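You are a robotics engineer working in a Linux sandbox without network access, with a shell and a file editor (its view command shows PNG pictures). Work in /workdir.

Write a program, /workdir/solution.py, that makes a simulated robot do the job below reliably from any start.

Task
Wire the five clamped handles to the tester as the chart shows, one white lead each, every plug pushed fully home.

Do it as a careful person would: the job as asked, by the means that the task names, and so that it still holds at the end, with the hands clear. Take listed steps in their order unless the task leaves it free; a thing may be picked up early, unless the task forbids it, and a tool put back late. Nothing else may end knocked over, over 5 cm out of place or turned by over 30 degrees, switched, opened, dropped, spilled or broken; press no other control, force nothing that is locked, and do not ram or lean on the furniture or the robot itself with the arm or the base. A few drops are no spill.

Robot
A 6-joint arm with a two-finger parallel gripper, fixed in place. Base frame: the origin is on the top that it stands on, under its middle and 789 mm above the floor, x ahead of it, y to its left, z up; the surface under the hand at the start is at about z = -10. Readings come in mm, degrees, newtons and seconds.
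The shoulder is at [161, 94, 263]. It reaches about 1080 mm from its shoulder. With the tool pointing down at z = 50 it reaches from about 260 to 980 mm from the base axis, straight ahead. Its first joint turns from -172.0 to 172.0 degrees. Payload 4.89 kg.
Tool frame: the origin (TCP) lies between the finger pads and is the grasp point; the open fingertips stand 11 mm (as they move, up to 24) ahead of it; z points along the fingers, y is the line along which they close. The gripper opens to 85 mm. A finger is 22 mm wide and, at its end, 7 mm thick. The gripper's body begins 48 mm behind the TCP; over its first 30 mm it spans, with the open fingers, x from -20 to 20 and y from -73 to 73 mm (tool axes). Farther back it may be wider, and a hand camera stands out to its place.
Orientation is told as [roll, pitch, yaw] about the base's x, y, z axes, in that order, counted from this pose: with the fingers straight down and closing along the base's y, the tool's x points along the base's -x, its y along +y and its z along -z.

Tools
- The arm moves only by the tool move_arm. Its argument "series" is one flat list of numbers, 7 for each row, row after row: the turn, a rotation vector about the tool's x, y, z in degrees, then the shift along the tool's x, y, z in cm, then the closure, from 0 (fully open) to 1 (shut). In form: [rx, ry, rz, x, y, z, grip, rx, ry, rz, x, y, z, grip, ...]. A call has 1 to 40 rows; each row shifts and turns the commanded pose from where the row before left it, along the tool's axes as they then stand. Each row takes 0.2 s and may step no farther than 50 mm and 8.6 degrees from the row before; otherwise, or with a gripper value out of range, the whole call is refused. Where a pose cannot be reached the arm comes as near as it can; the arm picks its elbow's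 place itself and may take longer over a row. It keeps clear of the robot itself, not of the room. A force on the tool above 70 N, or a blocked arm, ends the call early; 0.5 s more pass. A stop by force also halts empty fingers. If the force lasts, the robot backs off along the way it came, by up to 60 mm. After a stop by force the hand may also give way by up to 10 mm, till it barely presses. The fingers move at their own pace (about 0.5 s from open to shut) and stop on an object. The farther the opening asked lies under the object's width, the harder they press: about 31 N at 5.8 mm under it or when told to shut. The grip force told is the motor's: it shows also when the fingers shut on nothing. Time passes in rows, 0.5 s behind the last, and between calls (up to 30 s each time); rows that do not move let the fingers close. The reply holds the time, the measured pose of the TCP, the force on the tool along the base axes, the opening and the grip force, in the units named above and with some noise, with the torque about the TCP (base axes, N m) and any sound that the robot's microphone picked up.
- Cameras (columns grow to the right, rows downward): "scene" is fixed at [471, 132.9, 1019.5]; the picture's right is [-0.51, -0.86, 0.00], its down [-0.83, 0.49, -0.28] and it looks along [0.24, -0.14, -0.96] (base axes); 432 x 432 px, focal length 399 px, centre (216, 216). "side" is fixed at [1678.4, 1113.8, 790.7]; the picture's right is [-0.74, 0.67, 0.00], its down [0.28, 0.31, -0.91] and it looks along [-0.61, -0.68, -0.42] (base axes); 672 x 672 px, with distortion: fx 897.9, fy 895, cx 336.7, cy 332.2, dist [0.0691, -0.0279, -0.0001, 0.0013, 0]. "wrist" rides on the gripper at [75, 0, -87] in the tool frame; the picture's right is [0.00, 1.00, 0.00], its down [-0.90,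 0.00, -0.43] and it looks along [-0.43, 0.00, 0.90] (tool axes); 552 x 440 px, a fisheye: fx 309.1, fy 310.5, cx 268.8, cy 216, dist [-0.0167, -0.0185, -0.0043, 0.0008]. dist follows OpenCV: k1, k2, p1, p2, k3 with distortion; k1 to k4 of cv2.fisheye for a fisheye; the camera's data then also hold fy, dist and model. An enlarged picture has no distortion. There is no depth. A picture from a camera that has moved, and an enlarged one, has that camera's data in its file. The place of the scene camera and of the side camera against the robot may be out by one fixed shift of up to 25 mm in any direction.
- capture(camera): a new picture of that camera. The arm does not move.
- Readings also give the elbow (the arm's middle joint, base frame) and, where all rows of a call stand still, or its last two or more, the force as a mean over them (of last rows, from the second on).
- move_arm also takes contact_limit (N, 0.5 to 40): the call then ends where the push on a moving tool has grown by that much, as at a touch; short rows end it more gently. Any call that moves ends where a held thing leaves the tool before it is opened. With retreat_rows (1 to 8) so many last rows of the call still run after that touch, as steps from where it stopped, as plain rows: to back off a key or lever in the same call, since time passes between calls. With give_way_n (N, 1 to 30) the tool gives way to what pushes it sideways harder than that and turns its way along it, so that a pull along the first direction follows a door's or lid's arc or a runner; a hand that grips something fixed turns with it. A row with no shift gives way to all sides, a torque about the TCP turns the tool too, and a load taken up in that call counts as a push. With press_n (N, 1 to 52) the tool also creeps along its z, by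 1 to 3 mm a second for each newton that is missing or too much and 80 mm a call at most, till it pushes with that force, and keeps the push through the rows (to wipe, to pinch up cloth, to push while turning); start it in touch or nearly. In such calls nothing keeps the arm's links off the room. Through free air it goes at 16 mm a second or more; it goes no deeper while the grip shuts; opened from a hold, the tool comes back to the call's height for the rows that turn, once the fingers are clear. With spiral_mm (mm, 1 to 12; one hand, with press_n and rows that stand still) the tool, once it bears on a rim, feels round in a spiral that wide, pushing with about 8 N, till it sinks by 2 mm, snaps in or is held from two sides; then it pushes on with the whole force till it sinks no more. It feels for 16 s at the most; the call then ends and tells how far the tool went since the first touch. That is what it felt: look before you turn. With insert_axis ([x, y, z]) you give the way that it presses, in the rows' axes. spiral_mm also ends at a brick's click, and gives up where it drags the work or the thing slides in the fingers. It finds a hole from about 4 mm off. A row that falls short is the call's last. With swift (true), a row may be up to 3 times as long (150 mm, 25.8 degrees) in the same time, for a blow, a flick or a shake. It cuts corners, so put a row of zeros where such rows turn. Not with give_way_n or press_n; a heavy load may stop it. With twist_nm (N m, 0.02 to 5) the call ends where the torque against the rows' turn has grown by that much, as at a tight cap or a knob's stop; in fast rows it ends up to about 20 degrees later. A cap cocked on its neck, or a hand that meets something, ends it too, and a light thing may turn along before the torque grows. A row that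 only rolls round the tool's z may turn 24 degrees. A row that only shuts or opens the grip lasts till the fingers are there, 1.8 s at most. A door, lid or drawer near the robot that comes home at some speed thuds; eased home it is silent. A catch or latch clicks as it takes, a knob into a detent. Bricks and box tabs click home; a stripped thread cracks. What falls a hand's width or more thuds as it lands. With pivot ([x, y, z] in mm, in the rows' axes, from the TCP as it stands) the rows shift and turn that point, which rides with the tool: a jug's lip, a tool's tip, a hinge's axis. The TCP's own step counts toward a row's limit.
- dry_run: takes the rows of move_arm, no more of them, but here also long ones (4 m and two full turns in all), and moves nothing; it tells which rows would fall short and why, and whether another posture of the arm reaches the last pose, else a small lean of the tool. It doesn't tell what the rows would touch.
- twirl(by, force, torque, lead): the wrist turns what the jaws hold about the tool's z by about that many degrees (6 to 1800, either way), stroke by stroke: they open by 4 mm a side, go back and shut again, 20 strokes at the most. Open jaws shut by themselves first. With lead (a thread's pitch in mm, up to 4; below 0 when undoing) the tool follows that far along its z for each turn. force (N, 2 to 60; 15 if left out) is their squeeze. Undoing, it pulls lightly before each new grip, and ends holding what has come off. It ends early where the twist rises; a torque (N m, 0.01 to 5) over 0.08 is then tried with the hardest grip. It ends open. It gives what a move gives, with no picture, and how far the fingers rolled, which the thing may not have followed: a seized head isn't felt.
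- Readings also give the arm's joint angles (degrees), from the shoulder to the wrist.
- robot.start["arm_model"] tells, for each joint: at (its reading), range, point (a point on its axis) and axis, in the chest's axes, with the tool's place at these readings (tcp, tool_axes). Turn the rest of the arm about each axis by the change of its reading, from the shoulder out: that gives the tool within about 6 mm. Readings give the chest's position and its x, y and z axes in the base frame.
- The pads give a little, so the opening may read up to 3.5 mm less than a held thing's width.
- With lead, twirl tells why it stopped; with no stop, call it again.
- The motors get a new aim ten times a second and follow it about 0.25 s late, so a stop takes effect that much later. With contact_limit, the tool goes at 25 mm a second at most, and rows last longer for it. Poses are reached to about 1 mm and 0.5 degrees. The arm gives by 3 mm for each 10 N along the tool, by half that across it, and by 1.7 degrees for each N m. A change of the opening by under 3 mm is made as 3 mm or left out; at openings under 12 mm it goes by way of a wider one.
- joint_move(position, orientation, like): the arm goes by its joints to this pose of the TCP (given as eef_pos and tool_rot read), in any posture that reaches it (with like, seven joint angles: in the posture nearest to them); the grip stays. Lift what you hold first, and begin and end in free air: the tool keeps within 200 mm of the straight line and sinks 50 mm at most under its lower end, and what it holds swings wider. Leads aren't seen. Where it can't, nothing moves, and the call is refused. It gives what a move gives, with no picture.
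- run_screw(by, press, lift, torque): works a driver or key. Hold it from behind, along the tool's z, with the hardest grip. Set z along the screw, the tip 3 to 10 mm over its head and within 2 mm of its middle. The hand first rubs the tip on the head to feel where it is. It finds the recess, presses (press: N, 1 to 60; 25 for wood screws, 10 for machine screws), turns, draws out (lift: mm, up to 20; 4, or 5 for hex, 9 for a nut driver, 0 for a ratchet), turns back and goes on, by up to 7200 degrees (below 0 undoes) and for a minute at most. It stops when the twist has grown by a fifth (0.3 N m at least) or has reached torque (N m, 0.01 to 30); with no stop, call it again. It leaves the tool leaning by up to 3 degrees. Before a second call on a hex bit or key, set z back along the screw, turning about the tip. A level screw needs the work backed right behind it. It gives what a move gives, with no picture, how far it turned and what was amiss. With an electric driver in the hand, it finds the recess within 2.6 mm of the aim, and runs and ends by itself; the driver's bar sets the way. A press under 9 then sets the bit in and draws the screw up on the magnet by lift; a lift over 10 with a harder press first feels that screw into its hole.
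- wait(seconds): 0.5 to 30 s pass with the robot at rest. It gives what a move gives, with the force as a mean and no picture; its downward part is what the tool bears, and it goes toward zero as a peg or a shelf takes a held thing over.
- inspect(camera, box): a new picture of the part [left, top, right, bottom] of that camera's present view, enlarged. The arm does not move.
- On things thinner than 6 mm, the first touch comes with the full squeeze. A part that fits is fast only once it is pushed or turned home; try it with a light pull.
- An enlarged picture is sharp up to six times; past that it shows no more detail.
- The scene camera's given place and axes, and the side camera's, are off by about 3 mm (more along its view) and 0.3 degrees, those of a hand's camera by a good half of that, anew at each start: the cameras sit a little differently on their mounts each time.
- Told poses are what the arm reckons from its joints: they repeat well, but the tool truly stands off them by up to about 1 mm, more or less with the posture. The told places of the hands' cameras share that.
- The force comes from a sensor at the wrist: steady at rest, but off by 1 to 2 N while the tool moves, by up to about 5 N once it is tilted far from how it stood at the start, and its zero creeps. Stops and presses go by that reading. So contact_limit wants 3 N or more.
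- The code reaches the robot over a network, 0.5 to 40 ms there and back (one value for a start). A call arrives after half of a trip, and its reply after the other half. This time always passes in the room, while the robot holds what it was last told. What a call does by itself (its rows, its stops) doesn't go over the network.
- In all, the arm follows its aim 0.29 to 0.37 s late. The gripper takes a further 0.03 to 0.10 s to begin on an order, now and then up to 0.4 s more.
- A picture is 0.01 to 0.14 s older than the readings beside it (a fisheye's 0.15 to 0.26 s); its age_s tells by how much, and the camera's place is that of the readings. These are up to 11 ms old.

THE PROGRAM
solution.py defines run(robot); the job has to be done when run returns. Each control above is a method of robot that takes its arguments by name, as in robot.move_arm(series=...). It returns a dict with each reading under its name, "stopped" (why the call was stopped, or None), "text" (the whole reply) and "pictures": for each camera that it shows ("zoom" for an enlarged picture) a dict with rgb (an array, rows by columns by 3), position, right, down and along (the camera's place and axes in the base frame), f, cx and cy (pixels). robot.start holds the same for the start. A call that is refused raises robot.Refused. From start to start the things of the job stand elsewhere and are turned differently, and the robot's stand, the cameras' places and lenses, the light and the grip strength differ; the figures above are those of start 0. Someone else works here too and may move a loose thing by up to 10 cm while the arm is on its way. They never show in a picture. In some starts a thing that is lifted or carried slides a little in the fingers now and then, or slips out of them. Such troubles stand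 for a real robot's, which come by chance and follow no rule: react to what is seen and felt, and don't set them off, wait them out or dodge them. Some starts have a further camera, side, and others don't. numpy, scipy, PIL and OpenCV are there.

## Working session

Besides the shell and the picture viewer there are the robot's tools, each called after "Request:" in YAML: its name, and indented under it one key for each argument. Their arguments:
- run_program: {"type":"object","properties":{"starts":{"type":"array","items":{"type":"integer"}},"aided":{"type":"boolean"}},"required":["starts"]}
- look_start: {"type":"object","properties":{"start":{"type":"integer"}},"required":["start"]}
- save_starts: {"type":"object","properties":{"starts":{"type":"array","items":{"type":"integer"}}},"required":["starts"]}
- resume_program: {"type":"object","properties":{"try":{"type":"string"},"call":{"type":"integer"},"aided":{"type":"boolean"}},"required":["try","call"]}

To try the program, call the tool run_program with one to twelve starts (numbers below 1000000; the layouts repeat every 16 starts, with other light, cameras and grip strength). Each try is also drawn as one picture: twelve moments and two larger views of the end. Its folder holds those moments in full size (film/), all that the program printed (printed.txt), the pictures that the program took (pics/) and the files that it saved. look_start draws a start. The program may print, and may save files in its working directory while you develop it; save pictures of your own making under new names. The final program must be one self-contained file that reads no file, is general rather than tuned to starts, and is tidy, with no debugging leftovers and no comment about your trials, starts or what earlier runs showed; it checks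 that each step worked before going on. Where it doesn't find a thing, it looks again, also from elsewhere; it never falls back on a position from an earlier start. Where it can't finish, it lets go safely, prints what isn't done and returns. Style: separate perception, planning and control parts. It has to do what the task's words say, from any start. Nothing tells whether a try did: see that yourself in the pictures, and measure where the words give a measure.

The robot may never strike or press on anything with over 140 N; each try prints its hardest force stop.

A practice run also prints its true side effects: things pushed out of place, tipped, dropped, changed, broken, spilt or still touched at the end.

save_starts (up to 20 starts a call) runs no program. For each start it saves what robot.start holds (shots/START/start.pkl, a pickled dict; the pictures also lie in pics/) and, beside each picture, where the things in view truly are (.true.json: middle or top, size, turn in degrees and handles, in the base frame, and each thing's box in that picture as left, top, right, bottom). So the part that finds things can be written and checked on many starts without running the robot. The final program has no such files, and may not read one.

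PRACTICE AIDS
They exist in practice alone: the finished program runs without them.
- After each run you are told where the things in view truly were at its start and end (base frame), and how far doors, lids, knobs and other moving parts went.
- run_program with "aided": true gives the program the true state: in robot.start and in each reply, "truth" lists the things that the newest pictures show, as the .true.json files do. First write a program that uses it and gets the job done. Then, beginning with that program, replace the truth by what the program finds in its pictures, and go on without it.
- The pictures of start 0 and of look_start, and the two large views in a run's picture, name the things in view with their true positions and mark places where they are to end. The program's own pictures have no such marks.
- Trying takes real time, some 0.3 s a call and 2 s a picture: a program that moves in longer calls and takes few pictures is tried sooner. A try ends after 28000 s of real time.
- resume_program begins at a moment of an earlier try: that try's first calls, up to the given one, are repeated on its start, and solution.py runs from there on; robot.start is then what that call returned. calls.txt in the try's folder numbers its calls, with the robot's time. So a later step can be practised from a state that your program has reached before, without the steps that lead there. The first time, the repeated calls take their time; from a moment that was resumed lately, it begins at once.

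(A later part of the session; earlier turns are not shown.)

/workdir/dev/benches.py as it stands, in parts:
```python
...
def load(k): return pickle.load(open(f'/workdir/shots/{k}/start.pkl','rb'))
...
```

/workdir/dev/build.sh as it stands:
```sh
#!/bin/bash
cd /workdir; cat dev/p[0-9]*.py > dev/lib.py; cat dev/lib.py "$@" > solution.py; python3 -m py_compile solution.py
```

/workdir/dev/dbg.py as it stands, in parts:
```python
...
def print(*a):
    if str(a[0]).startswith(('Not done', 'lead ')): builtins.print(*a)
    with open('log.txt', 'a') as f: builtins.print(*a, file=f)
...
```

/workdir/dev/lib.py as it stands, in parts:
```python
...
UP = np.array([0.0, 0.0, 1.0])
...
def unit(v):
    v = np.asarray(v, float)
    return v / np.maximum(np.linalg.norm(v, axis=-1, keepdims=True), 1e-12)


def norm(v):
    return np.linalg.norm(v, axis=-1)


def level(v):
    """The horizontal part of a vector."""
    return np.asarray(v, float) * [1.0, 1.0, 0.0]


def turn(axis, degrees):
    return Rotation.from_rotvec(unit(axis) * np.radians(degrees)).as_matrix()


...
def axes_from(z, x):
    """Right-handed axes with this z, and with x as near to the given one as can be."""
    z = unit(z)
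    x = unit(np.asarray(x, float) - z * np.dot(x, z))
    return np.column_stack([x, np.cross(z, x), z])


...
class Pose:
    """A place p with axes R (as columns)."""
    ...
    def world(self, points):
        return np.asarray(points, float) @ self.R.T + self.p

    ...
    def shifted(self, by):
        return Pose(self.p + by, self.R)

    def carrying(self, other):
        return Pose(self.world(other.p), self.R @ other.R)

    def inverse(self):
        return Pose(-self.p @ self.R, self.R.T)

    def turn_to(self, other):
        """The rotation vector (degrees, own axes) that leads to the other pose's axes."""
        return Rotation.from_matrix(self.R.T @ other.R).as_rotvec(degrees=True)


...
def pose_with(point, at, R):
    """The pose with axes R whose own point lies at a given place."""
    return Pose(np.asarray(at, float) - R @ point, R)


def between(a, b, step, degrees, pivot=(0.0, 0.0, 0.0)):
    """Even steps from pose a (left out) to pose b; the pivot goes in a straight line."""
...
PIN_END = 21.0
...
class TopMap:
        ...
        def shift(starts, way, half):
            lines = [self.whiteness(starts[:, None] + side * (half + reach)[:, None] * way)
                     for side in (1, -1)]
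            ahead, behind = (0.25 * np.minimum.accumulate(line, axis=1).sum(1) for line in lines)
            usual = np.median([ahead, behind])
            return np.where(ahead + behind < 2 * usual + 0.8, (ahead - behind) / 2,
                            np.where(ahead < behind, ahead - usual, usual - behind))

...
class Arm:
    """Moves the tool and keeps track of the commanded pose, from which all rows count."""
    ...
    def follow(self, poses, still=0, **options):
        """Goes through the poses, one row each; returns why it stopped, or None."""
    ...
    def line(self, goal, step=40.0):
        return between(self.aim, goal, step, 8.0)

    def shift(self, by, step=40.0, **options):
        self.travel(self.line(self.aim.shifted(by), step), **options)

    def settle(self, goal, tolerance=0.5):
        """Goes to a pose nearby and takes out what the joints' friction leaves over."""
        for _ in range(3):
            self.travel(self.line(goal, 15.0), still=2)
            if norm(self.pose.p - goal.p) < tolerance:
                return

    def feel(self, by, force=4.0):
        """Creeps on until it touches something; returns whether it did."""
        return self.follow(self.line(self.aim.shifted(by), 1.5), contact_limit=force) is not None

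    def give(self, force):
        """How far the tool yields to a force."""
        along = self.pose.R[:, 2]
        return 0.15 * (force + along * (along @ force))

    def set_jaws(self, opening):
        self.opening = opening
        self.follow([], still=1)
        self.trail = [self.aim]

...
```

```bash
cd /workdir && grep -n "def \|^class " runs/011_start32/solution.py | sed -n 60,140p; sed -n '/^def nose_up/,/^def plug_offset/p' runs/011_start32/solution.py;  sed -n '/^def plugging_grasp/,/^def cord_grasp/p' runs/011_start32/solution.py; sed -n '/    def approach/,/    # ---- plugging in/p' runs/011_start32/solution.py
```

```text
525:def nose_up(view, plug):
542:def resting(plug, angle):
548:def plug_advance(view, plug):
580:def hand_balls(opening):
592:def hand_screens(tool, opening):
602:def looking(eye, target, down):
608:class Kinematics:
611:    def __init__(self, reading):
623:    def solve(self, places, axes):
647:        def chain(*links):
662:class Workspace:
665:    def __init__(self, kinematics, bench):
670:    def distance(self, points):
674:    def add_cord(self, port, handle):
680:    def cord_space(self):
686:    def room(self, poses, opening):
698:        def apart(a, b):
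711:    def sweep(self, stations, step):
714:        def rolls(poses):
736:    def way(self, start, goal, opening, step=45.0):
770:    def within_reach(self, pose, opening):
778:    def viewpoints(self, points, distance, opening, start, used=()):
818:def spread(bench, area, count=9):
824:def open_ground(bench, area):
831:def fingers_at(pitch, lean=0.0, opening=OPENING):
842:class Grasp:
852:def finger_sweep(opening, width):
859:def in_the_way(top, plugs, points):
866:def roomiest(space, grasps):
878:def moving_grasp(space, top, plugs, plug):
898:def cord_grasp(space, top, plugs, plug):
910:def plugging_grasp(space, top, plugs, plug):
922:class Routes:
926:    def __init__(self, space, held):
929:    def tool(self, x, y, z, angle, dip=0.0):
933:    def best(self, start, options, step=30.0):
947:    def aloft(self, start):
957:    def lay_tail(self, start, x, y):
959:        def stations(angle):
967:    def to_lane(self, start, x, angles):
972:    def to_port(self, start, port):
980:    def to_handle(self, start, port, handle):
995:def lane_places(bench, port, plugs):
1012:class Setback(Exception):
1016:class Arm:
1019:    def __init__(self, robot):
1027:    def note(self, reply):
1034:    def follow(self, poses, still=0, **options):
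1057:    def travel(self, rows, still=0, **options):
1067:    def line(self, goal, step=40.0):
1070:    def shift(self, by, step=40.0, **options):
1073:    def settle(self, goal, tolerance=0.5):
1080:    def feel(self, by, force=4.0):
1084:    def give(self, force):
1089:    def set_jaws(self, opening):
1094:    def way_back(self):
1103:    def holds(self, width):
1107:class HandCamera:
1110:    def __init__(self, robot, arm):
1115:    def view_of(self, points):
1123:    def close_up(self, plug):
1126:    def map_of(self, space, area, cell=1.0):
1134:    def map_round(self, space, place):
1139:class Job:
1148:    def __init__(self, robot):
1158:    def go(self, goal, still=2):
1163:    def use_bench(self, ports):
1167:    def find_tester(self):
1181:    def survey(self):
1198:    def read_chart(self):
1212:    def look_over(self, area, used):
1223:    def look_for_leads(self, count):
1235:    def choose_lead(self, sightings, planner):
1247:    def find_free_end(self, port):
1249:        def doubt(sighting):
1261:    def is_new(self, plug):
1267:    def sight_near(self, place, within):
1276:    def approach(self, sighting, planner):
1292:    def close_on(self, grasp):
1309:    def carry(self, rows, width=PLUG_WIDTH, **options):
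1314:    def put_down(self, held, x, angles):
def nose_up(view, plug):
    """How steeply a lying plug's pin rises, told by how its body widens towards the camera.

    Returns the angle, or 0 where the body's edges are not clean."""
    xs, ys = np.arange(-8.5, 8.6, 0.25), np.arange(-9, 9.01, 0.04)
    red = face_on(view, plug, xs, ys, 4.0)[..., 0]
    rise = ndimage.gaussian_filter(red, (2.5, 1), order=(1, 0))
    middle, slopes = len(ys) // 2, []
    for edge in (ys[rise[:middle].argmax(0)], ys[middle + rise[middle:].argmin(0)]):
        slope, offset = np.polyfit(xs, edge, 1)
        if np.std(edge - slope * xs - offset) > 0.05:
            return 0.0
        slopes.append(slope)
    height = plug.local(view.pose.p)[2] - 4.0
    return float(np.degrees(np.arctan((slopes[1] - slopes[0]) * height / PLUG_WIDTH)))


def resting(plug, angle):
    """The pose of a plug that lies with its pin raised by that angle."""
    lift = 10 * abs(np.sin(np.radians(angle)))
    return Pose(plug.p + lift * UP, plug.R @ turn([0, 1, 0], -angle))


def plug_advance(view, plug):
    """How far a plug that faces the camera stands ahead of this pose along its pin, found by
    its outline; and how plain that outline is, from 0 to 1."""
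    cell = 0.1
    xs, ys = np.arange(-26, 32, cell), np.arange(-10, 10, cell)
    image = face_on(view, plug, xs, ys, 4.0)
    d_x, d_y = (ndimage.gaussian_filter(image, (1.2, 1.2, 0), order=order)
                for order in ((0, 1, 0), (1, 0, 0)))
    corner = [(10 + 2 * c, 4 + 2 * s, c, s) for c, s, _ in heading(np.arange(0, 81, 10))]
    outline = corner + [(-x, y, -c, s) for x, y, c, s in corner[2:]]
    outline += [(BODY_END, y, 1, 0) for y in np.arange(0.5, 4, 0.5)]
    outline += [(x, 2.65, 0, 1) for x in np.arange(13, 18)]
    x, y, c, s = np.array(outline + [(x, -y, c, -s) for x, y, c, s in outline]).T
    ahead, aside, scale = (grid.reshape(-1, 1) for grid in np.meshgrid(
        np.arange(-10, 10, 0.1), np.arange(-1.5, 1.6, 0.1), (0.94, 0.97, 1.0, 1.03)))
    at = (np.rint((scale * y + aside - ys[0]) / cell).astype(int),
          np.rint((scale * x + ahead - xs[0]) / cell).astype(int))
    across = norm(d_x[at] * c[:, None] + d_y[at] * s[:, None])
    along = norm(d_y[at] * c[:, None] - d_x[at] * s[:, None])
    scores = (np.maximum(across - along, 0) / (across + 3)).mean(1)
    return float(ahead[scores.argmax(), 0]), float(scores.max())


# ======================================================================================
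# Planning
# ======================================================================================

FINGER_TIP = 23.5
CAMERA_MOUNT = Pose(np.array([75.0, 0.0, -87.0]), axes_from([-0.4294, 0, 0.9031], [0, 1, 0]))
CLEAR_SIGHT = 7.0       # the middle of the camera's free view leans so far towards the fingers


def hand_balls(opening):
    """Balls (x, y, z, radius; tool axes) that cover the hand, but for the fingers' ends."""
    half = opening / 2
    back = np.interp(opening, [25, 55, 85], [0, 3, 12])
    pairs = [(x, half + 6, z - back, 8) for x in (-5, 5) for z in (4, -8)]
    pairs += [(0, half + 8, -26 - back, 16), (0, half + 22, -34 - back, 14),
              (0, half / 2 + 38, -53 - back, 15), (0, half / 4 + 52, -73 - back, 15)]
    middle = [(0, 0, -76, 28), (0, 0, -102, 40), (0, 0, -130, 42), (0, 0, -160, 42),
              (0, 0, -190, 44), (-40, 0, -106, 25), (82, 0, -103, 20), (55, 0, -120, 14)]
    return np.array(pairs + [(x, -y, z, r) for x, y, z, r in pairs] + middle, float)


def hand_screens(tool, opening):
    """Boxes round what the hand's camera sees of the hand itself."""
    half = opening / 2
    parts = [((-12, half, -20), (12, half + 8, FINGER_TIP)),
             ((-20, half, -80), (20, half + 20, -12)), ((-20, half, -80), (20, 73, -30)),
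             ((-20, 0, -80), (20, half, -48))]
    return [Box(tool, low, high) for low, high in parts] + [
        Box(tool, (low[0], -high[1], low[2]), (high[0], -low[1], high[2])) for low, high in parts]


def looking(eye, target, down):
    """The tool's pose that aims its camera from the eye at the target."""
    along = unit(target - eye)
    return Pose(eye, axes_from(along, np.cross(down, along))).carrying(CAMERA_MOUNT.inverse())


class Kinematics:
    """The arm's geometry, in the elbow-up posture that it starts in."""

    def __init__(self, reading):
        model = reading["arm_model"]
        point, axis = np.array(model["point"]), np.array(model["axis"])
        self.root = point[0] + reading["chest position"]
        sides = (point - point[0]) @ axis[1]
        flat = point - np.outer(sides, axis[1])
        self.upper_side, self.fore_side, self.wrist_side = sides[[1, 3, 6]]
        self.upper, self.fore = norm(flat[3] - flat[1]), norm(flat[4] - flat[3])
        self.neck = abs((point[6] - point[5]) @ axis[5])
        self.hand = abs((model["tcp"] - point[5]) @ axis[6])
        self.limits = np.delete(np.array(model["range"]), 2, axis=0)

    def solve(self, places, axes):
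        """For many tool poses: joint angles, and balls round the wrist and the long links."""
        x_tool, y_tool, z_tool = axes.transpose(2, 0, 1)
        wrist = places - self.hand * z_tool
        x, y, _ = (wrist - self.root).T
        swing = np.arctan2(y, x) - np.arcsin(np.minimum(self.wrist_side / np.hypot(x, y), 1))
        out = np.column_stack([np.cos(swing), np.sin(swing), 0 * swing])
        left = np.column_stack([-np.sin(swing), np.cos(swing), 0 * swing])
        pitch = np.arctan2(-(z_tool * out).sum(1), -z_tool[:, 2])
        neck = out * np.cos(pitch)[:, None] - np.outer(np.sin(pitch), UP)
        corner = wrist - self.neck * neck
        far, high = ((corner - self.root) * out).sum(1), corner[:, 2] - self.root[2]
        bend = np.arccos(np.clip((far ** 2 + high ** 2 - self.upper ** 2 - self.fore ** 2)
                                 / (2 * self.upper * self.fore), -1, 1))
        lift = np.arctan2(far, high) - np.arctan2(self.fore * np.sin(bend),
                                                  self.upper + self.fore * np.cos(bend))
        joints = np.degrees(np.column_stack([
            swing, lift, bend, lift + bend - pitch,
            np.arccos(np.clip((z_tool * left).sum(1), -1, 1)),
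            np.arctan2((y_tool * neck).sum(1), -(x_tool * neck).sum(1))]))
        elbow = self.root + self.upper * (out * np.sin(lift)[:, None] + np.outer(np.cos(lift), UP))
        fore_end = corner - (self.wrist_side - self.fore_side) * left
        shoulder = self.root + self.upper_side * left

        def chain(*links):
            return np.concatenate([
                np.pad(np.linspace(a, b, count, axis=1), ((0, 0), (0, 0), (0, 1)),
                       constant_values=radius) for a, b, count, radius in links], axis=1)

        wrist_balls = chain((wrist + 25 * z_tool, wrist - 25 * z_tool, 2, 46),
                            (wrist - 40 * neck, corner - 25 * neck, 3, 46),
                            (corner - 45 * left, fore_end - 25 * left, 4, 46))
        link_balls = chain((fore_end + 60 * unit(elbow - fore_end), elbow, 8, 46),
                           (shoulder, elbow + self.upper_side * left, 9, 56),
                           (self.root + 0 * left, shoulder + 15 * left, 4, 70),
                           (self.root + 0 * left, self.root + 0 * left - 140 * UP, 3, 76))
        return joints, wrist_balls, link_balls


class Workspace:
    """Knows what the arm must keep clear of, and finds ways through it."""

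    def __init__(self, kinematics, bench):
        self.kinematics, self.bench = kinematics, bench
        self.fixtures = bench.fixtures()
        self.cords = np.zeros((0, 3))

    def distance(self, points):
        """How far points are from the fixed things."""
        return np.min([box.distance(points) for box in self.fixtures], axis=0)

    def add_cord(self, port, handle):
        """Notes the arch that a wired lead is likely to make."""
        share = np.linspace(0, 1, 9)[:, None]
        arch = np.linspace(port, handle, 9) + (30 + 320 * share * (1 - share)) * UP
        self.cords = np.vstack([self.cords, arch])

    def cord_space(self):
        if not len(self.cords):
            return []
        cords = self.bench.local(self.cords)
        return [Box(self.bench, cords.min(0) - 30, cords.max(0) + 30)]

    def room(self, poses, opening):
        """For each pose: the room to spare from fixed things, from the robot itself and from
        the joints' ends (under 0: not allowed), and the room from plugged-in cords."""
        places, axes = np.array([q.p for q in poses]), np.array([q.R for q in poses])
        joints, wrist, links = self.kinematics.solve(places, axes)
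        low, high = self.kinematics.limits.T
        play = np.minimum(joints - np.maximum(low + 4, [-180, -90, 16, -90, 20, -180]),
                          np.minimum(high - 4, [180, 120, 153, 240, 158, 180]) - joints)
        hand = np.tile(hand_balls(opening), (len(poses), 1, 1))
        hand[..., :3] = places[:, None] + hand[..., :3] @ axes.transpose(0, 2, 1)
        arm = np.concatenate([wrist, links[:, :17]], axis=1)

        def apart(a, b):
            return (norm(a[:, :, None, :3] - b[:, None, :, :3])
                    - a[:, :, None, 3] - b[:, None, :, 3]).min((1, 2))

        fixed = np.min([3 * play.min(1), apart(hand, links) - 15,
                        apart(wrist[:, :5], links[:, 8:]) - 25,
                        (self.distance(hand[..., :3]) - 1.15 * hand[..., 3]).min(1),
                        (self.distance(arm[..., :3]) - arm[..., 3]).min(1) - 8], axis=0)
        if not len(self.cords):
            return fixed, np.full(len(poses), 500.0)
        cords = np.pad(self.cords, ((0, 0), (0, 1)))[None]
        return fixed, apart(np.concatenate([hand, wrist, links[:, :5]], axis=1), cords)

    def sweep(self, stations, step):
        """Rows through the stations' places. The fingers' direction changes evenly between
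        stations, and so does the last joint, which therefore never runs into its ends."""
        def rolls(poses):
            return self.kinematics.solve(np.array([q.p for q in poses]),
                                         np.array([q.R for q in poses]))[0][:, 5]

        rows = []
        for a, b in zip(stations, stations[1:]):
            first, last = rolls([a, b])
            count = int(max(norm(b.p - a.p) / step, norm(a.turn_to(b)) / 8)) + 1
            while True:
                shares = np.arange(1, count + 1) / count
                leg = [Pose(a.p + s * (b.p - a.p),
                            axes_from((1 - s) * a.R[:, 2] + s * b.R[:, 2], [1, 0, 0]))
                       for s in shares]
                wanted = first + shares * (last - first)
                leg = [Pose(q.p, q.R @ turn(UP, miss)) for q, miss in zip(leg, wanted - rolls(leg))]
                widest = max(norm(q.turn_to(r)) for q, r in zip([a] + leg, leg))
                if widest < 8.4 or count > 150:
                    break
                count = int(count * widest / 8.2) + 1
            rows += leg
        return rows

    def way(self, start, goal, opening, step=45.0):
        """A clear way as rows: straight if it can be, else by a rise. None if there is none."""
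        ends = self.room([start, goal], opening)
        if ends[0][1] < 0:
            return None
        best, least = None, np.inf
        heights = [None] + [self.bench.p[2] + z for z in (120, 200, 290, 350, 420)]
        for height, aside in itertools.product(heights, (0, 1, 2)):
            stations = [start, goal]
            if height is not None:
                stations[1:1] = [self.within_reach(q.shifted(UP * (height - q.p[2])), opening)
                                 for q in (start, goal) if q.p[2] < height - 5]
            if aside:
                at = 1 + (height is not None and start.p[2] < height - 5)
                leg = self.sweep(stations[at - 1:at + 1], 45.0)
                middle = leg[len(leg) // 2]
< truncated lines 309-1605 >
...), 4.0
        for _ in range(16):
            depth = (socket - arm.pose.carrying(held).world([PIN_END, 0, 0]))[2]
            snapped = any("snap" in sound for sound in arm.sounds[heard:])
            force = arm.force - rest
            centred = norm(level(force)) < 2 + 0.1 * force[2]
            if snapped or force[2] > 48 or (depth < 2.5 and force[2] > 13 and centred):
                break
            push = min(max(push, force[2]) + (8 if depth > 2.5 else 4 * centred), 55)
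            arm.follow(arm.line(arm.aim.shifted(arm.give(force - push * UP)), 1.5), still=1)
        arm.follow(arm.line(arm.aim.shifted(arm.give(arm.force - rest)), 5), still=1)
        return depth, snapped

    def plug_in(self, held, socket):
        """Plugs in the held plug, which hovers over the socket, and backs away from it."""
        arm = self.arm
        plug = arm.pose.carrying(held)
        advance, _ = plug_advance(self.camera.close_up(plug), plug)
        held = held.shifted(held.R[:, 0] * advance)
        outward = unit(level(plug.R[:, 2]))
        for offset in (0, -2.5, 2.5, -5, 5):
            over = Pose(socket + offset * outward + (PIN_END + 2) * UP, axes_from(outward, -UP))
            arm.settle(over.carrying(held.inverse()))
            rest = arm.force
            arm.feel(-12 * UP)
            depth, snapped = self.push_home(held, socket, rest)
            if depth > 3:
                break
            arm.shift(5 * UP)
        else:
            raise Setback("the pin did not find the socket")
        if not snapped:
            arm.set_jaws(20)
            arm.set_jaws(0)
            depth, snapped = self.push_home(held, socket, rest)
        arm.set_jaws(OPENING)
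        arm.shift(20 * outward + 8 * UP, step=12, still=2)
        home = Pose(socket + BODY_END * UP, over.R)
        advance, _ = plug_advance(self.camera.close_up(home), home)
        arm.shift(40 * outward + 25 * UP, step=20)
        return snapped, depth, advance

    def connect_port(self, number):
        port = self.ports[number]
        sighting = self.fetch_lead(port, len(self.ports) - number)
        held = self.take_plug(sighting, self.bench.local(sighting[2].p)[0] - 20, (-75, -90))
        self.carry(Routes(self.space, held).to_port(self.arm.aim, port), still=2)
        self.plug_in(held, port)

    def connect_handle(self, number):
        port, handle = self.ports[number], self.handles[number]
        sighting = self.find_free_end(port)
        if sighting is None:
            raise Setback("the lead's other plug was not found")
        held = self.take_plug(sighting, self.bench.local(port)[0] - 160, (-125, -110))
        self.carry(Routes(self.space, held).to_handle(self.arm.aim, port, handle), still=2)
        self.plug_in(held, handle)
        self.space.add_cord(port, handle)

    def let_go(self):
        """Puts back what the hand holds, and lifts it clear."""
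        arm = self.arm
        if arm.opening == 0 and arm.gap > 2:
            arm.follow(arm.way_back())
        arm.set_jaws(OPENING)
        arm.follow(arm.line(arm.aim.shifted(-30 * arm.aim.R[:, 2]), 15))

    def wire(self, number):
        in_port = False
        for _ in range(3):
            try:
                if not in_port:
                    self.connect_port(number)
                    in_port = True
                return self.connect_handle(number)
            except Setback as setback:
                print(f"lead {number + 1}: {setback}")
                self.let_go()
        raise Setback("too many setbacks")


def run(robot):
    job = Job(robot)
    try:
        job.find_tester()
        job.survey()
        for number in range(5):
            job.wire(number)
    except Setback as setback:
        print(f"Not done: {setback}")


# ------------------------------------------------------------------ development harness
import pickle, time, builtins, functools, sys
np.set_printoptions(precision=1, suppress=True, linewidth=200)
def print(*a):
    if str(a[0]).startswith(('Not done', 'lead ')): builtins.print(*a)
    with open('log.txt', 'a') as f: builtins.print(*a, file=f)
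SKIP = ('t', 'eef_pos', 'tool_rot', 'force', 'moment', 'finger_gap', 'grip_force', 'joint angles', 'elbow', 'mean force', 'stops so far', 'hardest press of base, trunk or arm so far', 'chest position', 'chest axes', "joints allow a turn about the tool's z of")
class Spy:
    me = None; job = None
    def __init__(s, r):
        s.r = r; s.start = r.start; s.Refused = r.Refused; s.n = 0; s.last = r.start; s.t0 = time.time(); s.tag = ''; s.truth = r.start.get('truth'); Spy.me = s; s.cams = {}
        pickle.dump(r.start, open('start.pkl', 'wb'))
    def __getattr__(s, name):
        f = getattr(s.r, name)
        def g(**kw):
            rep = f(**kw); s.n += 1
            if rep.get('truth') is not None: s.truth = rep['truth']
            if name in ('inspect', 'capture'):
                pic = dict(list(rep['pictures'].values())[0]); pic['rgb'] = np.array(pic['rgb']); pic['truth'] = rep.get('truth'); pic['kw'] = kw
                pic['reading'] = {k: s.last.get(k) for k in ('eef_pos', 'tool_rot', 'finger_gap', 'joint angles', 't')}
                fr = sys._getframe(1)
                while fr.f_code.co_name in ('view_of', 'map_of', 'map_round', 'sight_near', 'close_up', '<listcomp>', 'side', 'w', 'watch'): fr = fr.f_back
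                s.file = 's%03d_%s_%s.pkl' % (s.n, kw['camera'], fr.f_code.co_name); pickle.dump(pic, open(s.file, 'wb'))
            elif 'eef_pos' in rep:
                s.last = rep; B = Spy.job and Spy.job.bench or ORIGIN
                extra = [l.split('; the commanded')[0].replace('the force on the tool changed by as much as was asked', 'touch') for l in rep['text'].split('\n') if l.split(':')[0] not in SKIP]
                print('      #%d t%.1f r%.0f n%d' % (s.n, rep['t'], time.time() - s.t0, len(kw.get('series', [])) // 7), kw.get('contact_limit', ''), B.local(rep['eef_pos']), 'F', np.array(rep['force']) @ B.R, 'g', rep['finger_gap'], 'J6', rep['joint angles'][-1], *extra)
            return rep
        return g
    def plugs(s): return [t for t in s.truth or [] if t['name'] == 'white plug']
    def side(s, P, half, cam='side'):
        if cam not in s.cams:
            try: s.cams[cam] = View(s.start['pictures'].get(cam) or s.capture(camera=cam)['pictures'][cam])
            except Exception: s.cams[cam] = None
        v = s.cams[cam]
        if v is None: return
        half = min(half * v.focal[0] / norm(v.pose.p - P), v.size.min() / 2); u, w = np.clip(v.project(P), half, v.size - half)
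        return s.inspect(camera=cam, box=[int(u - half), int(w - half), int(u + half), int(w + half)])
def show(x):
    B = Spy.job and Spy.job.bench or ORIGIN
    if isinstance(x, Plug): return 'P(%.0f,%.0f h%.0f c%d%s)' % (*B.local(x.p)[:2], np.degrees(np.arctan2(*(x.R[:, 0] @ B.R)[1::-1])), 0 if x.cord is None else 3 * len(x.cord), '+' if x.partner else '')
    if isinstance(x, Grasp): return 'Grasp(z%s w%d o%d c%d cost%.1f)' % (x.tool.R[:, 2] @ B.R, x.width, x.opening, x.clearance, x.cost)
    if isinstance(x, Pose): return 'Pose(%s %.1f)' % (x.p, angle_between(x.R[:, 0], UP))
    if isinstance(x, tuple) and x and isinstance(x[0], TopMap): return show(x[2])
    if isinstance(x, (list, tuple)): return '[%d]' % len(x) if len(x) > 12 else '(' + ' '.join(show(y) for y in x) + ')'
    if isinstance(x, (float, np.floating)): return '%.2f' % x
    if isinstance(x, (np.ndarray, int, str, bool, np.bool_, np.integer, type(None))): return str(x)
    return '.'
DEPTH = [0]
def watch(owner, name, after=None, enter=False):
    f = owner[name] if isinstance(owner, dict) else getattr(owner, name)
    def w(*a, **k):
        pad = ' ' * DEPTH[0]
        if enter: print(pad + '>' + name, '@%d' % Spy.me.n)
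        DEPTH[0] += 1; t = time.process_time()
        try: r = f(*a, **k)
        except Setback as e:
            if not hasattr(e, 'told'): e.told = 1; print(pad + '!!SETBACK', name, '@%d' % Spy.me.n, e); overview()
            raise
        finally: DEPTH[0] -= 1
        print(pad + '<' + name, '@%d' % Spy.me.n, show(r), (after and after(a, r)) or '', 'cpu%.1f' % (time.process_time() - t) if time.process_time() - t > 1 and not enter else '')
        return r
    if isinstance(owner, dict): owner[name] = w
    else: setattr(owner, name, w)
def overview(*_):
    if Spy.job.bench and PICTURES:
        Spy.me.side(Spy.job.bench.world([0, 0, 130]), 330); Spy.me.side(Spy.job.bench.world([0, 0, 80]), 330, 'scene')
def true_plug(a, r):
    plug = a[1]; pickle.dump((plug.p, plug.R, r), open(Spy.me.file + '.arg', 'wb'))
    T = Spy.me.plugs()
    if T: t = min(T, key=lambda t: norm(plug.p - t['centre'])); return 'TRUE %s tilt %s' % (plug.local(t['centre']), t.get('tilt'))
def keep(a, r):
    j = Spy.job; pickle.dump((j.ports, j.handles, j.camera.correction.p, j.camera.correction.R), open('rig.pkl', 'wb'))
    return '%s %s' % (j.bench.local(j.handles)[:, 0], j.camera.correction.p)
PICTURES = True
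for n in ('nose_up', 'plug_advance'): watch(globals(), n, true_plug)
watch(Job, 'survey', keep)
for n in ('look_over', 'choose_lead', 'approach', 'put_down', 'find_free_end', 'push_home'): watch(Job, n)
watch(Job, 'lay_tail', lambda a, r: 'x%.0f tail %s' % (a[2], a[0].bench.local(a[0].tail)[:2]), True)
watch(Job, 'take_plug', enter=True); watch(Job, 'wire', enter=True)
for n in ('fetch_lead', 'plug_in'): watch(Job, n, overview, True)
_init = Job.__init__
def init(self, robot): Spy.job = self; self.bench = None; _init(self, robot)
Job.__init__ = init
_run = run
def run(robot): _run(Spy(robot))
    def approach(self, sighting, planner):
        """Hovers over a plug until a close look agrees with the planned grasp.

        Returns the fresh sighting and its grasp, which is None where the planner has none."""
        grasp = planner(self.space, *sighting)
        for _ in range(4):
            if grasp is None:
                break
            self.arm.opening = OPENING
            self.go(grasp.tool.shifted(30 * UP))
            sighting, planned = self.sight_near(sighting[2].p, 15), grasp
            grasp = planner(self.space, *sighting)
            if grasp and norm(grasp.tool.turn_to(planned.tool)) < 25:
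                return sighting, grasp
        return sighting, None

    def close_on(self, grasp):
        """Feels for the top with the open fingers and shuts them just above it."""
        arm = self.arm
        arm.opening = grasp.opening
        arm.travel(self.space.sweep([arm.aim, grasp.tool.shifted(16 * UP)], 20), still=2)
        arm.follow(arm.line(grasp.tool.shifted(13 * UP), 1.5)
                   + between(grasp.tool.shifted(13 * UP), grasp.tool.shifted(-6 * UP), 1.5, 8),
                   contact_limit=4)
        height = (arm.pose.p - grasp.tool.p)[2]
        if height > 7:
            raise Setback("the fingers came down on something")
        arm.follow(arm.line(grasp.tool.shifted(UP * (max(height, grasp.clearance or height) + 1))))
        arm.set_jaws(0)
        if not arm.holds(grasp.width):
            arm.set_jaws(grasp.opening)
            raise Setback("the fingers did not close on the lead alone")

    def carry(self, rows, width=PLUG_WIDTH, **options):
        self.arm.travel(rows, **options)
        if not self.arm.holds(width):
            raise Setback("the lead slipped out of the fingers")

    def put_down(self, held, x, angles):
        """Sets the held plug down in the lane, lets go, and looks where it has come to lie."""
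        arm = self.arm
        rows = Routes(self.space, held).to_lane(arm.aim, x, angles)
        self.carry(rows and rows + [rows[-1].shifted(-15 * UP)])
        arm.feel(-15 * UP)
        place = arm.pose.world(held.p)
        arm.follow([arm.pose.shifted(UP)])
        arm.set_jaws(OPENING)
        arm.shift(70 * UP, step=25, still=2)
        return self.sight_near(place, 40)

    def lay_tail(self, held, x):
        """Lays the tail of the hanging lead in the lane, again and again until it is seen there."""
        aims = [LANE, LANE - 40, LANE + 30, LANE - 20, LANE + 15]
        area = ((x - 90, 0), (x + 160, 180))
        for _ in range(5):
            aim = aims.pop(0)
            self.carry(Routes(self.space, held).lay_tail(self.arm.aim, x, aim), still=3)
            tails = [plug.p for plug in self.camera.map_of(self.space, area).plugs()
                     if self.is_new(plug)]
            if tails:
                self.tail = min(tails, key=lambda tail: norm(self.bench.local(tail) - [x, aim, 0]))
                miss = self.bench.local(self.tail)[1] - (LANE + 10)
                if abs(miss) < 42:
                    return
                aims.insert(0, np.clip(aim - miss, 40, 140))
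        raise Setback("the lead's tail would not lie in the lane")

    def fetch_lead(self, port, count):
        """Fetches a loose lead and lays it along the lane; returns the sighting of its head."""
        sightings = self.look_for_leads(count)
        sighting = self.choose_lead(sightings, moving_grasp)
        if sighting is None:
            raise Setback("no loose lead was found")
        chosen = sighting[2]
        self.failed_picks.append(chosen.p)
        self.left_lying = [plug for *_, plug in sightings if plug not in (chosen, chosen.partner)]
        tail, head = lane_places(self.bench, port, self.left_lying)
        _, grasp = self.approach(sighting, moving_grasp)
        if grasp is None:
            raise Setback("there is no room to grasp the lead")
        self.close_on(grasp)
        self.arm.shift(25 * UP, step=15)
        guard = {} if chosen.partner else {"contact_limit": 8}
        self.carry(Routes(self.space, grasp.held).aloft(self.arm.aim), **guard)
        self.lay_tail(grasp.held, tail)
        self.failed_picks.pop()
        return self.put_down(grasp.held, head, (-60, -75))

    def take_plug(self, sighting, x, angles):
        """Takes a plug in the slanted grasp; if need be, it is first laid at x in the lane under
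        one of the angles. Returns its pose in the tool."""
        for _ in range(3):
            sighting, grasp = self.approach(sighting, plugging_grasp)
            if grasp:
                plug = sighting[2]
                lying = resting(plug, nose_up(self.camera.close_up(plug), plug))
                self.close_on(grasp)
                held = self.arm.pose.inverse().carrying(lying)
                flat = np.array([1.0, 0.0, 1.0])
                self.arm.shift(40 * UP, step=15)
                return Pose(held.p * flat, axes_from(held.R[:, 2] * flat, held.R[:, 0] * flat))
            sighting, grasp = self.approach(sighting, moving_grasp)
            if grasp is None:
                break
            self.close_on(grasp)
            self.arm.shift(24 * UP, step=15)
            sighting = self.put_down(grasp.held, x, angles)
        raise Setback("there is no room to grasp the plug")

    # ---- plugging in -----------------------------------------------------------------
```

View /workdir/start0/pics/000_side.png

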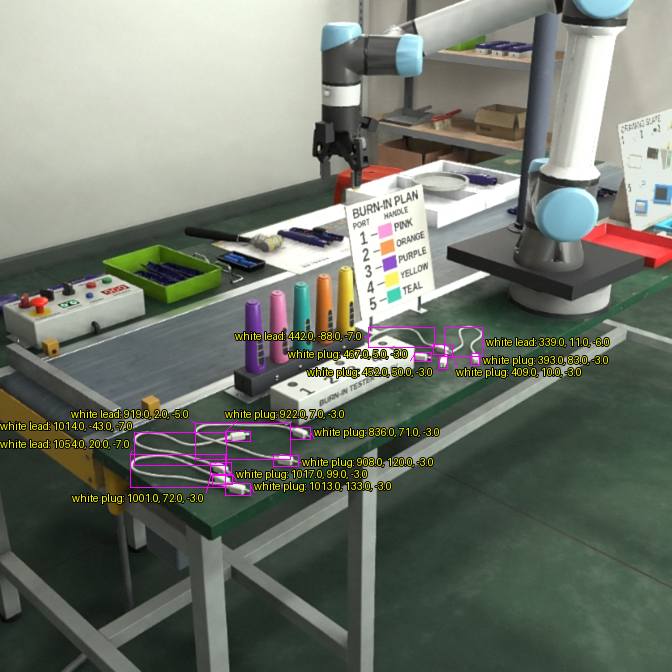

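```bash
cd /workdir && for s in 32 33 36 39; do echo == $s; grep -n -e '>plug_in' -e '<plug_in' -e 'plug_advance' -e '<take_plug' -e nose_up runs/011_start$s/log.txt | cut -c1-150; done; sed -n '/^def plugging_grasp/,/^class Routes/p' runs/011_start32/solution.py; grep -v '^      #' runs/012_start39/log.txt | grep -e plug_in -e regrip -e plug_offset | cut -c1-150
```

```text
== 32
37:  <nose_up @39 -10.32 TRUE [0.4 1.1 2.4] tilt 80 
43: <take_plug @44 Pose([-1.6 -0.  23.5] 34.9)  
45: >plug_in @45
46:  <plug_advance @46 (0.10 0.62) TRUE [ 0.7 -0.1  1.2] tilt 1 
59:  <plug_advance @58 (-1.60 0.55) TRUE [-0.8 -0.5  0.2] tilt 1 
61: <plug_in @59 (True 7.93 -1.60)  
== 33
38:  <nose_up @41 -1.84 TRUE [0.3 0.6 1.4] tilt 90 
44: <take_plug @46 Pose([-2.9 -0.  25.3] 43.1)  
46: >plug_in @47
47:  <plug_advance @48 (-0.60 0.64) TRUE [-0.  -0.1 -0.3] tilt 2 
63:  <plug_advance @63 (-1.00 0.62) TRUE [-0.3  0.9 -0.9] tilt 1 
65: <plug_in @64 (True 8.47 -1.00)  
== 36
37:  <nose_up @40 -0.61 TRUE [-0.2 -0.3  2.4] tilt 90 
92:  <nose_up @94 6.77 TRUE [-0.2 -0.2  1.4] tilt 97 
98: <take_plug @99 Pose([-2.7  0.  23.5] 51.6)  
100: >plug_in @100
101:  <plug_advance @101 (0.40 0.61) TRUE [-0.6 -0.5  0.3] tilt 1 
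111:  <plug_advance @110 (0.10 0.61) TRUE [-0.3  0.3 -0.4] tilt 0 
113: <plug_in @111 (True 9.73 0.10)  
== 39
37:  <nose_up @39 -0.18 TRUE [ 0.6 -0.3  0.4] tilt 90 
43: <take_plug @44 Pose([-4.3 -0.  24.5] 44.8)  
45: >plug_in @45
46:  <plug_advance @46 (-0.10 0.62) TRUE [1.4 0.3 0.9] tilt 1 
167:  <nose_up @161 -28.22 TRUE [ 0.  -0.5  6.4] tilt 70 
173: <take_plug @166 Pose([ 0.2  0.  22.3] 16.7)  
def plugging_grasp(space, top, plugs, plug):
    """The slanted grasp with which a plug can be plugged in; None if there is no room for it."""
    fingers = fingers_at(SLANT)
    tool = plug.carrying(fingers)
    fixed, cords = space.room([tool, tool.shifted(40 * UP)], OPENING)
    sweep = plug.world(finger_sweep(OPENING, PLUG_WIDTH) - [6, 0, 0])
    if (fixed.min() < 3 or cords.min() < 15
            or any(in_the_way(top, [other for other in plugs if other is not plug], sweep))):
        return None
    return Grasp(tool, fingers.inverse(), OPENING, PLUG_WIDTH, 0.0, 0.0)


class Routes:
 >regrip @27
 !!SETBACK regrip @37 the plug did not stay between the fingers
 >regrip @57
  <plug_offset @66 ([2.  0.2 0. ] 0.66) TRUE [ 2.5 -0.3  1.1] tilt 81 
 <regrip @67 Pose([-1.5 -0.  26. ] 45.0)  
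 >plug_in @68
  <plug_offset @69 ([-0.6  0.   0. ] 0.65) TRUE [0.  0.4 0.1] tilt 6 
  <plug_offset @89 ([-1.8  1.5  0. ] 0.49) TRUE [-1.4  2.5  0.6] tilt 4 
 <plug_in @90 (True 10.00 [-1.8  1.5  0. ])  
  >regrip @102
  !!SETBACK regrip @112 the plug did not stay between the fingers
  >regrip @126
   <plug_offset @135 ([6.1 1.1 0. ] 0.60) TRUE [ 7.8  0.1 -0.2] tilt 90 
   <plug_offset @141 ([2.5 0.4 0. ] 0.61) TRUE [2.8 0.3 0.3] tilt 90 
  <regrip @142 Pose([-1.1  0.  26.3] 45.0)  
  >plug_in @143
   <plug_offset @144 ([-1.1  0.1  0. ] 0.53) TRUE [ 0.6 -0.4  0.4] tilt 1 
   <plug_offset @161 ([ 0.3 -1.5  0. ] 0.50) TRUE [ 1.8 -1.2 -0.6] tilt 1 
  <plug_in @162 (True 9.30 [ 0.3 -1.5  0. ])  
 >regrip @181
  <plug_offset @190 ([ 1.3 -0.2  0. ] 0.66) TRUE [ 1.8 -0.4  0.2] tilt 87 
 <regrip @191 Pose([-2.   0.  25.5] 45.0)  
 >plug_in @192
  <plug_offset @193 ([-0.7  0.   0. ] 0.64) TRUE [ 0.8 -0.1  0.7] tilt 3 
  <plug_offset @212 ([-2.4  0.8  0. ] 0.61) TRUE [-0.4  0.8  0.3] tilt 4 
 <plug_in @213 (True 7.80 [-2.4  0.8  0. ])  
  >regrip @225
   <plug_offset @234 ([9.9 0.2 0. ] 0.43) TRUE [12.4  0.5  0.2] tilt 90 
  !!SETBACK regrip @241 the plug did not stay between the fingers
  >regrip @255
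   <plug_offset @264 ([ 9.6 -1.5  0. ] 0.25) TRUE [12.5 -0.9 -1. ] tilt 90 
  !!SETBACK regrip @271 the plug did not stay between the fingers
  >regrip @285
   <plug_offset @294 ([-3.5  1.4  0. ] 0.24) TRUE [13.7 -0.5 -1.2] tilt 90 
  <regrip @295 Pose([-5.3  0.  22.1] 45.0)  
```

```bash
cd /workdir
python3 - <<'E'
import pickle, numpy as np
ports, handles, *_ = pickle.load(open('runs/011_start39/rig.pkl','rb'))
open('dev/e8.py','w').write('''

np.set_printoptions(precision=2, suppress=True, linewidth=200)
SOCKET = np.array(%r)
def run(robot):
    class R:
        start = robot.start
        def move_arm(s, **k):
            s.last = robot.move_arm(**k); return s.last
    r = R(); arm = Arm(r); arm.opening = 0
    a = np.radians(44.8)
    held = Pose(np.array([-4.3, 0, 24.5]), axes_from([np.cos(a), 0, -np.sin(a)], [np.sin(a), 0, np.cos(a)]))
    held = held.shifted(held.R @ [1.4, 0, 0.9])
    plug = arm.pose.carrying(held); outward = unit(level(plug.R[:, 2])); print(plug.R[:, 0], outward)
    tip = held.world([PIN_END, 0, 0])
    good = Pose(SOCKET + (PIN_END + 3) * UP, axes_from(outward, -UP)).carrying(held.inverse())
    F = np.column_stack([outward, good.R[:, 1], UP])
    for tilt, gain, most in ((12, 0, 25), (-12, 0, 25), (0, 0, 25), (14, 1, 55)):
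        over = pose_with(tip, good.world(tip), good.R @ turn([0, 1, 0], tilt))
        arm.settle(over); rest, rest_m = arm.force, np.array(r.last['moment'])
        print('tilt', tilt, rest, rest_m)
        arm.feel(-12 * UP); push = 4.0
        for _ in range(24):
            force, moment = arm.force - rest, np.array(r.last['moment']) - rest_m
            depth = (SOCKET - arm.pose.world(tip))[2]
            pivot = held.world([PIN_END - max(depth, 0) / 2, 0, 0])
            m = (moment - np.cross(arm.pose.R @ pivot, force) / 1000) @ arm.pose.R
            print('  tip', (arm.pose.world(tip) - SOCKET) @ F, 'F', force @ F, 'M', m, 'tilt %%.1f' %% good.turn_to(arm.pose)[1], arm.sounds)
            if force[2] > most or arm.sounds: break
            centred = norm(level(force)) < 2 + 0.1 * force[2]
            push = min(max(push, force[2]) + (8 if depth > 2 else 4 * centred + 2), 60)
            goal = arm.aim.shifted(arm.give(force - push * UP))
            goal = pose_with(pivot, goal.world(pivot), goal.R @ turn([0, 1, 0], gain * np.clip(40 * m[1], -3, 3) * (depth > 2)))
            arm.follow(between(arm.aim, goal, 1.5, 2), still=1)
        if arm.sounds: break
        arm.follow(arm.line(arm.pose, 5), still=1)
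        arm.shift(10 * UP, still=2)
    arm.set_jaws(26)
''' % ports[0].round(2).tolist())
E
dev/build.sh dev/e8.py
```

```text
(no output)
```

Request:
resume_program:
  try: "011_start39"
  call: 45
  aided: true

```text
start 39: the program ran to its end; ended at 142 s after 40 calls; force stops 0; side effects: none; picture: runs/013_start39/film.png
truly, at the start (base frame, mm): white lead middle [1062.0, -9.0, -6.0]; white plug middle [1061.0, 95.0, -3.0], turned -155.0 degrees; white plug middle [1041.0, 83.0, -4.0], turned -165.0 degrees; white lead middle [970.0, 78.0, -7.0]; white plug middle [1031.0, 176.0, -4.0], turned 168.0 degrees; white plug middle [981.0, 178.0, -4.0], turned 156.0 degrees; white lead middle [942.0, 104.0, -4.0]; white plug middle [888.0, 200.0, -4.0], turned -127.0 degrees; white plug middle [835.0, 147.0, -4.0], turned -127.0 degrees; white lead middle [373.0, -9.0, -7.0]; white plug middle [450.0, 68.0, -4.0], turned 145.0 degrees; white plug middle [417.0, 90.0, -4.0], turned 146.0 degrees; white lead middle [443.0, 91.0, -1.0]; white plug middle [399.0, 195.0, -4.0], turned 167.0 degrees; white plug middle [382.0, 140.0, -4.0], turned -109.0 degrees
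truly, at the end (base frame, mm): white lead middle [1062.0, -9.0, -6.0]; white plug middle [1061.0, 95.0, -3.0], turned -155.0 degrees; white plug middle [1041.0, 83.0, -4.0], turned -165.0 degrees; white lead middle [970.0, 78.0, -7.0]; white plug middle [1031.0, 176.0, -4.0], turned 168.0 degrees; white plug middle [981.0, 178.0, -4.0], turned 156.0 degrees; white lead middle [942.0, 104.0, -4.0]; white plug middle [888.0, 200.0, -4.0], turned -127.0 degrees; white plug middle [835.0, 147.0, -4.0], turned -127.0 degrees; white lead middle [373.0, -9.0, -7.0]; white plug middle [450.0, 68.0, -4.0], turned 145.0 degrees; white plug middle [417.0, 90.0, -4.0], turned 146.0 degrees; white lead middle [753.0, 131.0, 25.0]; white plug middle [786.0, 63.0, 52.0], turned -88.0 degrees; white plug middle [601.0, 168.0, -4.0], turned 60.0 degrees
[-0.  0. -1.] [-0.04  1.    0.  ]
tilt 12 [ 1.1  0.  -0.5] [-0.01  0.16 -0.09]
  tip [-0.01  0.18 -0.2 ] F [-0.41  0.28 -0.1 ] M [-0.01  0.   -0.  ] tilt 11.8 []
  tip [ 0.05  0.18 -0.22] F [ 1.75 -1.23  4.2 ] M [-0.06  0.01  0.01] tilt 11.9 []
  tip [ 0.02  0.1  -0.18] F [ 1.53 -3.04 10.6 ] M [0.01 0.03 0.02] tilt 11.7 []
  tip [ 0.02  0.08 -0.18] F [ 3.   -2.28 14.  ] M [-0.04  0.03  0.01] tilt 11.7 []
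  tip [ 0.02  0.15 -0.28] F [ 3.01 -2.58 16.1 ] M [-0.01  0.05  0.01] tilt 11.7 []
  tip [ 0.01  0.09 -0.22] F [ 0.99 -4.56 20.6 ] M [-0.08  0.01  0.04] tilt 11.4 []
  tip [-0.   -0.09 -0.64] F [ 2.09 -2.22 19.  ] M [-0.    0.02  0.01] tilt 11.5 []
  tip [-0.58 -1.   -2.58] F [ 0.41 -5.09 22.6 ] M [ 0.03 -0.01 -0.01] tilt 11.2 []
  tip [-0.21 -0.93 -3.5 ] F [ 3.85 -3.54 28.8 ] M [ 0.09  0.09 -0.02] tilt 11.3 []
tilt -12 [ 1.  -0.8 -1.9] [-0.13  0.13 -0.14]
  tip [-0.77 -0.19 -0.21] F [0.35 1.32 0.4 ] M [0.02 0.12 0.01] tilt -11.9 []
  tip [-0.85 -0.21 -0.27] F [ 0.54 -0.88  4.1 ] M [-0.02  0.11 -0.01] tilt -12.2 []
  tip [-0.8  -0.11 -0.42] F [ 2.18 -1.81  8.4 ] M [-0.03  0.16  0.02] tilt -12.3 []
  tip [-0.86 -0.02 -0.38] F [ 1.64 -0.93 11.9 ] M [-0.08  0.14  0.03] tilt -12.6 []
  tip [-0.84 -0.09 -0.54] F [ 3.76 -6.35 19.6 ] M [-0.05  0.17  0.05] tilt -12.9 []
  tip [-0.84 -0.11 -0.55] F [ 2.88 -4.29 23.6 ] M [0.13 0.26 0.05] tilt -13.1 []
  tip [-0.99 -1.19 -2.45] F [ 1.75 -3.63 20.2 ] M [0.02 0.15 0.01] tilt -13.1 []
  tip [-1.3  -1.23 -4.15] F [ 3.72 -5.35 26.6 ] M [-0.    0.22 -0.  ] tilt -13.3 []
tilt 0 [ 1.1 -0.5 -0.5] [ 0.04  0.14 -0.12]
  tip [-0.01 -0.45 -0.8 ] F [ 0.24  1.41 -1.4 ] M [ 0.09 -0.18 -0.02] tilt -0.0 []
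  tip [-0.02 -0.42 -0.8 ] F [ 2.82 -0.38  3.7 ] M [ 0.07 -0.13 -0.01] tilt -0.0 []
  tip [-0.05 -0.45 -0.84] F [ 2.59 -2.1   8.1 ] M [ 0.08 -0.15 -0.  ] tilt -0.2 []
  tip [-0.01 -0.34 -0.9 ] F [ 2.22 -2.81 10.5 ] M [ 0.11 -0.14 -0.  ] tilt -0.3 []
  tip [ 0.   -0.46 -0.9 ] F [ 1.72 -0.33 12.5 ] M [ 0.08 -0.1  -0.02] tilt -0.3 []
  tip [-0.04 -0.33 -0.93] F [ 1.83 -5.63 17.8 ] M [ 0.03 -0.08  0.01] tilt -0.5 []
  tip [-0.13 -0.33 -0.93] F [ 3.61 -2.65 19.1 ] M [ 0.03 -0.1  -0.  ] tilt -0.5 []
  tip [-0.06 -0.32 -0.96] F [ 1.56 -3.74 21.5 ] M [ 0.04 -0.05  0.01] tilt -0.7 []
  tip [-0.62 -1.35 -3.36] F [ 1.   -2.46 20.4 ] M [ 0.01  0.05 -0.03] tilt -0.7 []
  tip [-0.62 -1.35 -5.76] F [ 4.65 -3.51 25.  ] M [ 0.1   0.07 -0.03] tilt -0.7 []
  tip [-0.67 -1.51 -8.63] F [ 4.75 -1.21 28.7 ] M [ 0.23  0.07 -0.04] tilt -0.8 ['heard: snap']
```

```bash
cd /workdir && python3 - <<'E'
s=open('dev/e8.py').read()
i=s.index("    for tilt, gain")
s=s[:i]+'''
    def tell(tag):
        extra = [l for l in r.last['text'].split('\\n') if l.split(':')[0] not in ('t', 'eef_pos', 'tool_rot', 'force', 'moment', 'finger_gap', 'grip_force', 'joint angles', 'elbow', 'mean force', 'stops so far', 'hardest press of base, trunk or arm so far', 'chest position', 'chest axes', "joints allow a turn about the tool's z of")]
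        print(' ', tag, 't%.1f' % r.last['t'], 'tip', (arm.pose.world(tip) - SOCKET) @ F, 'F', arm.force @ F, 'turn', good.turn_to(arm.pose), extra)
    for off, opts in (((2.5, 0.5), {}), ((-2.5, 0.5), {'pivot': tip.tolist()}), ((-4.5, -1.3), {}), ((3.5, -1.3), {})):
        over = good.shifted(F @ [*off, 0])
        arm.settle(over); print(off, list(opts))
        arm.feel(-12 * UP); tell('touch')
        try:
            arm.follow([], still=2, press_n=9, spiral_mm=6, insert_axis=held.R[:, 0].tolist(), **opts); tell('spiral')
        except robot.Refused as e: print(e)
        arm.aim = arm.pose
        arm.shift(10 * UP, still=2)
    arm.set_jaws(26)
'''
open('dev/e9.py','w').write(s)
E
dev/build.sh dev/e9.py
```

```text
(no output)
```

Request:
resume_program:
  try: "011_start39"
  call: 45

```text
start 39: the program ran to its end; ended at 167 s after 21 calls; force stops 0; side effects: none; picture: runs/014_start39/film.png
truly, at the start (base frame, mm): white lead middle [1062.0, -9.0, -6.0]; white plug middle [1061.0, 95.0, -3.0], turned -155.0 degrees; white plug middle [1041.0, 83.0, -4.0], turned -165.0 degrees; white lead middle [970.0, 78.0, -7.0]; white plug middle [1031.0, 176.0, -4.0], turned 168.0 degrees; white plug middle [981.0, 178.0, -4.0], turned 156.0 degrees; white lead middle [942.0, 104.0, -4.0]; white plug middle [888.0, 200.0, -4.0], turned -127.0 degrees; white plug middle [835.0, 147.0, -4.0], turned -127.0 degrees; white lead middle [373.0, -9.0, -7.0]; white plug middle [450.0, 68.0, -4.0], turned 145.0 degrees; white plug middle [417.0, 90.0, -4.0], turned 146.0 degrees; white lead middle [443.0, 91.0, -1.0]; white plug middle [399.0, 195.0, -4.0], turned 167.0 degrees; white plug middle [382.0, 140.0, -4.0], turned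 -109.0 degrees
truly, at the end (base frame, mm): white lead middle [1062.0, -9.0, -6.0]; white plug middle [1061.0, 95.0, -3.0], turned -155.0 degrees; white plug middle [1041.0, 83.0, -4.0], turned -165.0 degrees; white lead middle [970.0, 78.0, -7.0]; white plug middle [1031.0, 176.0, -4.0], turned 168.0 degrees; white plug middle [981.0, 178.0, -4.0], turned 156.0 degrees; white lead middle [942.0, 104.0, -4.0]; white plug middle [888.0, 200.0, -4.0], turned -127.0 degrees; white plug middle [835.0, 147.0, -4.0], turned -127.0 degrees; white lead middle [373.0, -9.0, -7.0]; white plug middle [450.0, 68.0, -4.0], turned 145.0 degrees; white plug middle [417.0, 90.0, -4.0], turned 146.0 degrees; white lead middle [748.0, 139.0, 20.0]; white plug middle [763.0, 48.0, 47.0], turned -102.0 degrees; white plug middle [600.0, 169.0, -4.0], turned 63.0 degrees
[-0.  0. -1.] [-0.04  1.    0.  ]
(2.5, 0.5) []
  touch t94.7 tip [3.22 0.32 0.66] F [-0.56  1.38 -0.4 ] turn [ 0.1  0.1 -0.1] ["stopped in row 4: the force on the tool changed by as much as was asked; the commanded pose now lies on the row's line, as far along as the tool got"]
  spiral t104.9 tip [-0.85 -1.83 -1.59] F [-0.92  2.86  0.4 ] turn [ 0.94 -0.92  2.21] ['the tool went since the first touch: [-2.0, -3.5, -2.7]', 'stopped in row 2: it sank and bears again, or is held from two sides; the commanded pose is now the measured one']
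(-2.5, 0.5) ['pivot']
  touch t111.3 tip [-2.39  0.66  0.66] F [-0.16  1.39 -0.3 ] turn [ 0.21 -0.2   0.11] ["stopped in row 5: the force on the tool changed by as much as was asked; the commanded pose now lies on the row's line, as far along as the tool got"]
  spiral t124.9 tip [-0.13 -1.55 -2.78] F [ 0.83  1.64 -1.2 ] turn [ 0.37 -1.5   0.46] ['the tool went since the first touch: [-2.2, 3.0, -3.7]', 'stopped in row 2: it sank and bears again, or is held from two sides; the commanded pose is now the measured one']
(-4.5, -1.3) []
  touch t130.0 tip [-3.87 -0.95  0.63] F [-0.76  1.47 -0.4 ] turn [-0.05  0.2  -0.46] ["stopped in row 5: the force on the tool changed by as much as was asked; the commanded pose now lies on the row's line, as far along as the tool got"]
  spiral t145.5 tip [-0.4  -1.16 -3.22] F [0.12 1.91 0.1 ] turn [ 2.49 -1.09  1.39] ['the tool went since the first touch: [0.9, 4.3, -4.2]', 'stopped in row 2: it sank and bears again, or is held from two sides; the commanded pose is now the measured one']
(3.5, -1.3) []
  touch t149.4 tip [ 3.28 -0.91  0.36] F [-0.05  1.3  -0.6 ] turn [ 0.17 -0.2  -0.03] ["stopped in row 5: the force on the tool changed by as much as was asked; the commanded pose now lies on the row's line, as far along as the tool got"]
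  spiral t164.8 tip [ 0.69 -0.91 -3.01] F [-0.19  2.19 -0.2 ] turn [ 1.35 -2.5  -0.2 ] ['the tool went since the first touch: [0.8, -1.4, -4.1]', 'stopped in row 2: it sank and bears again, or is held from two sides; the commanded pose is now the measured one']
```

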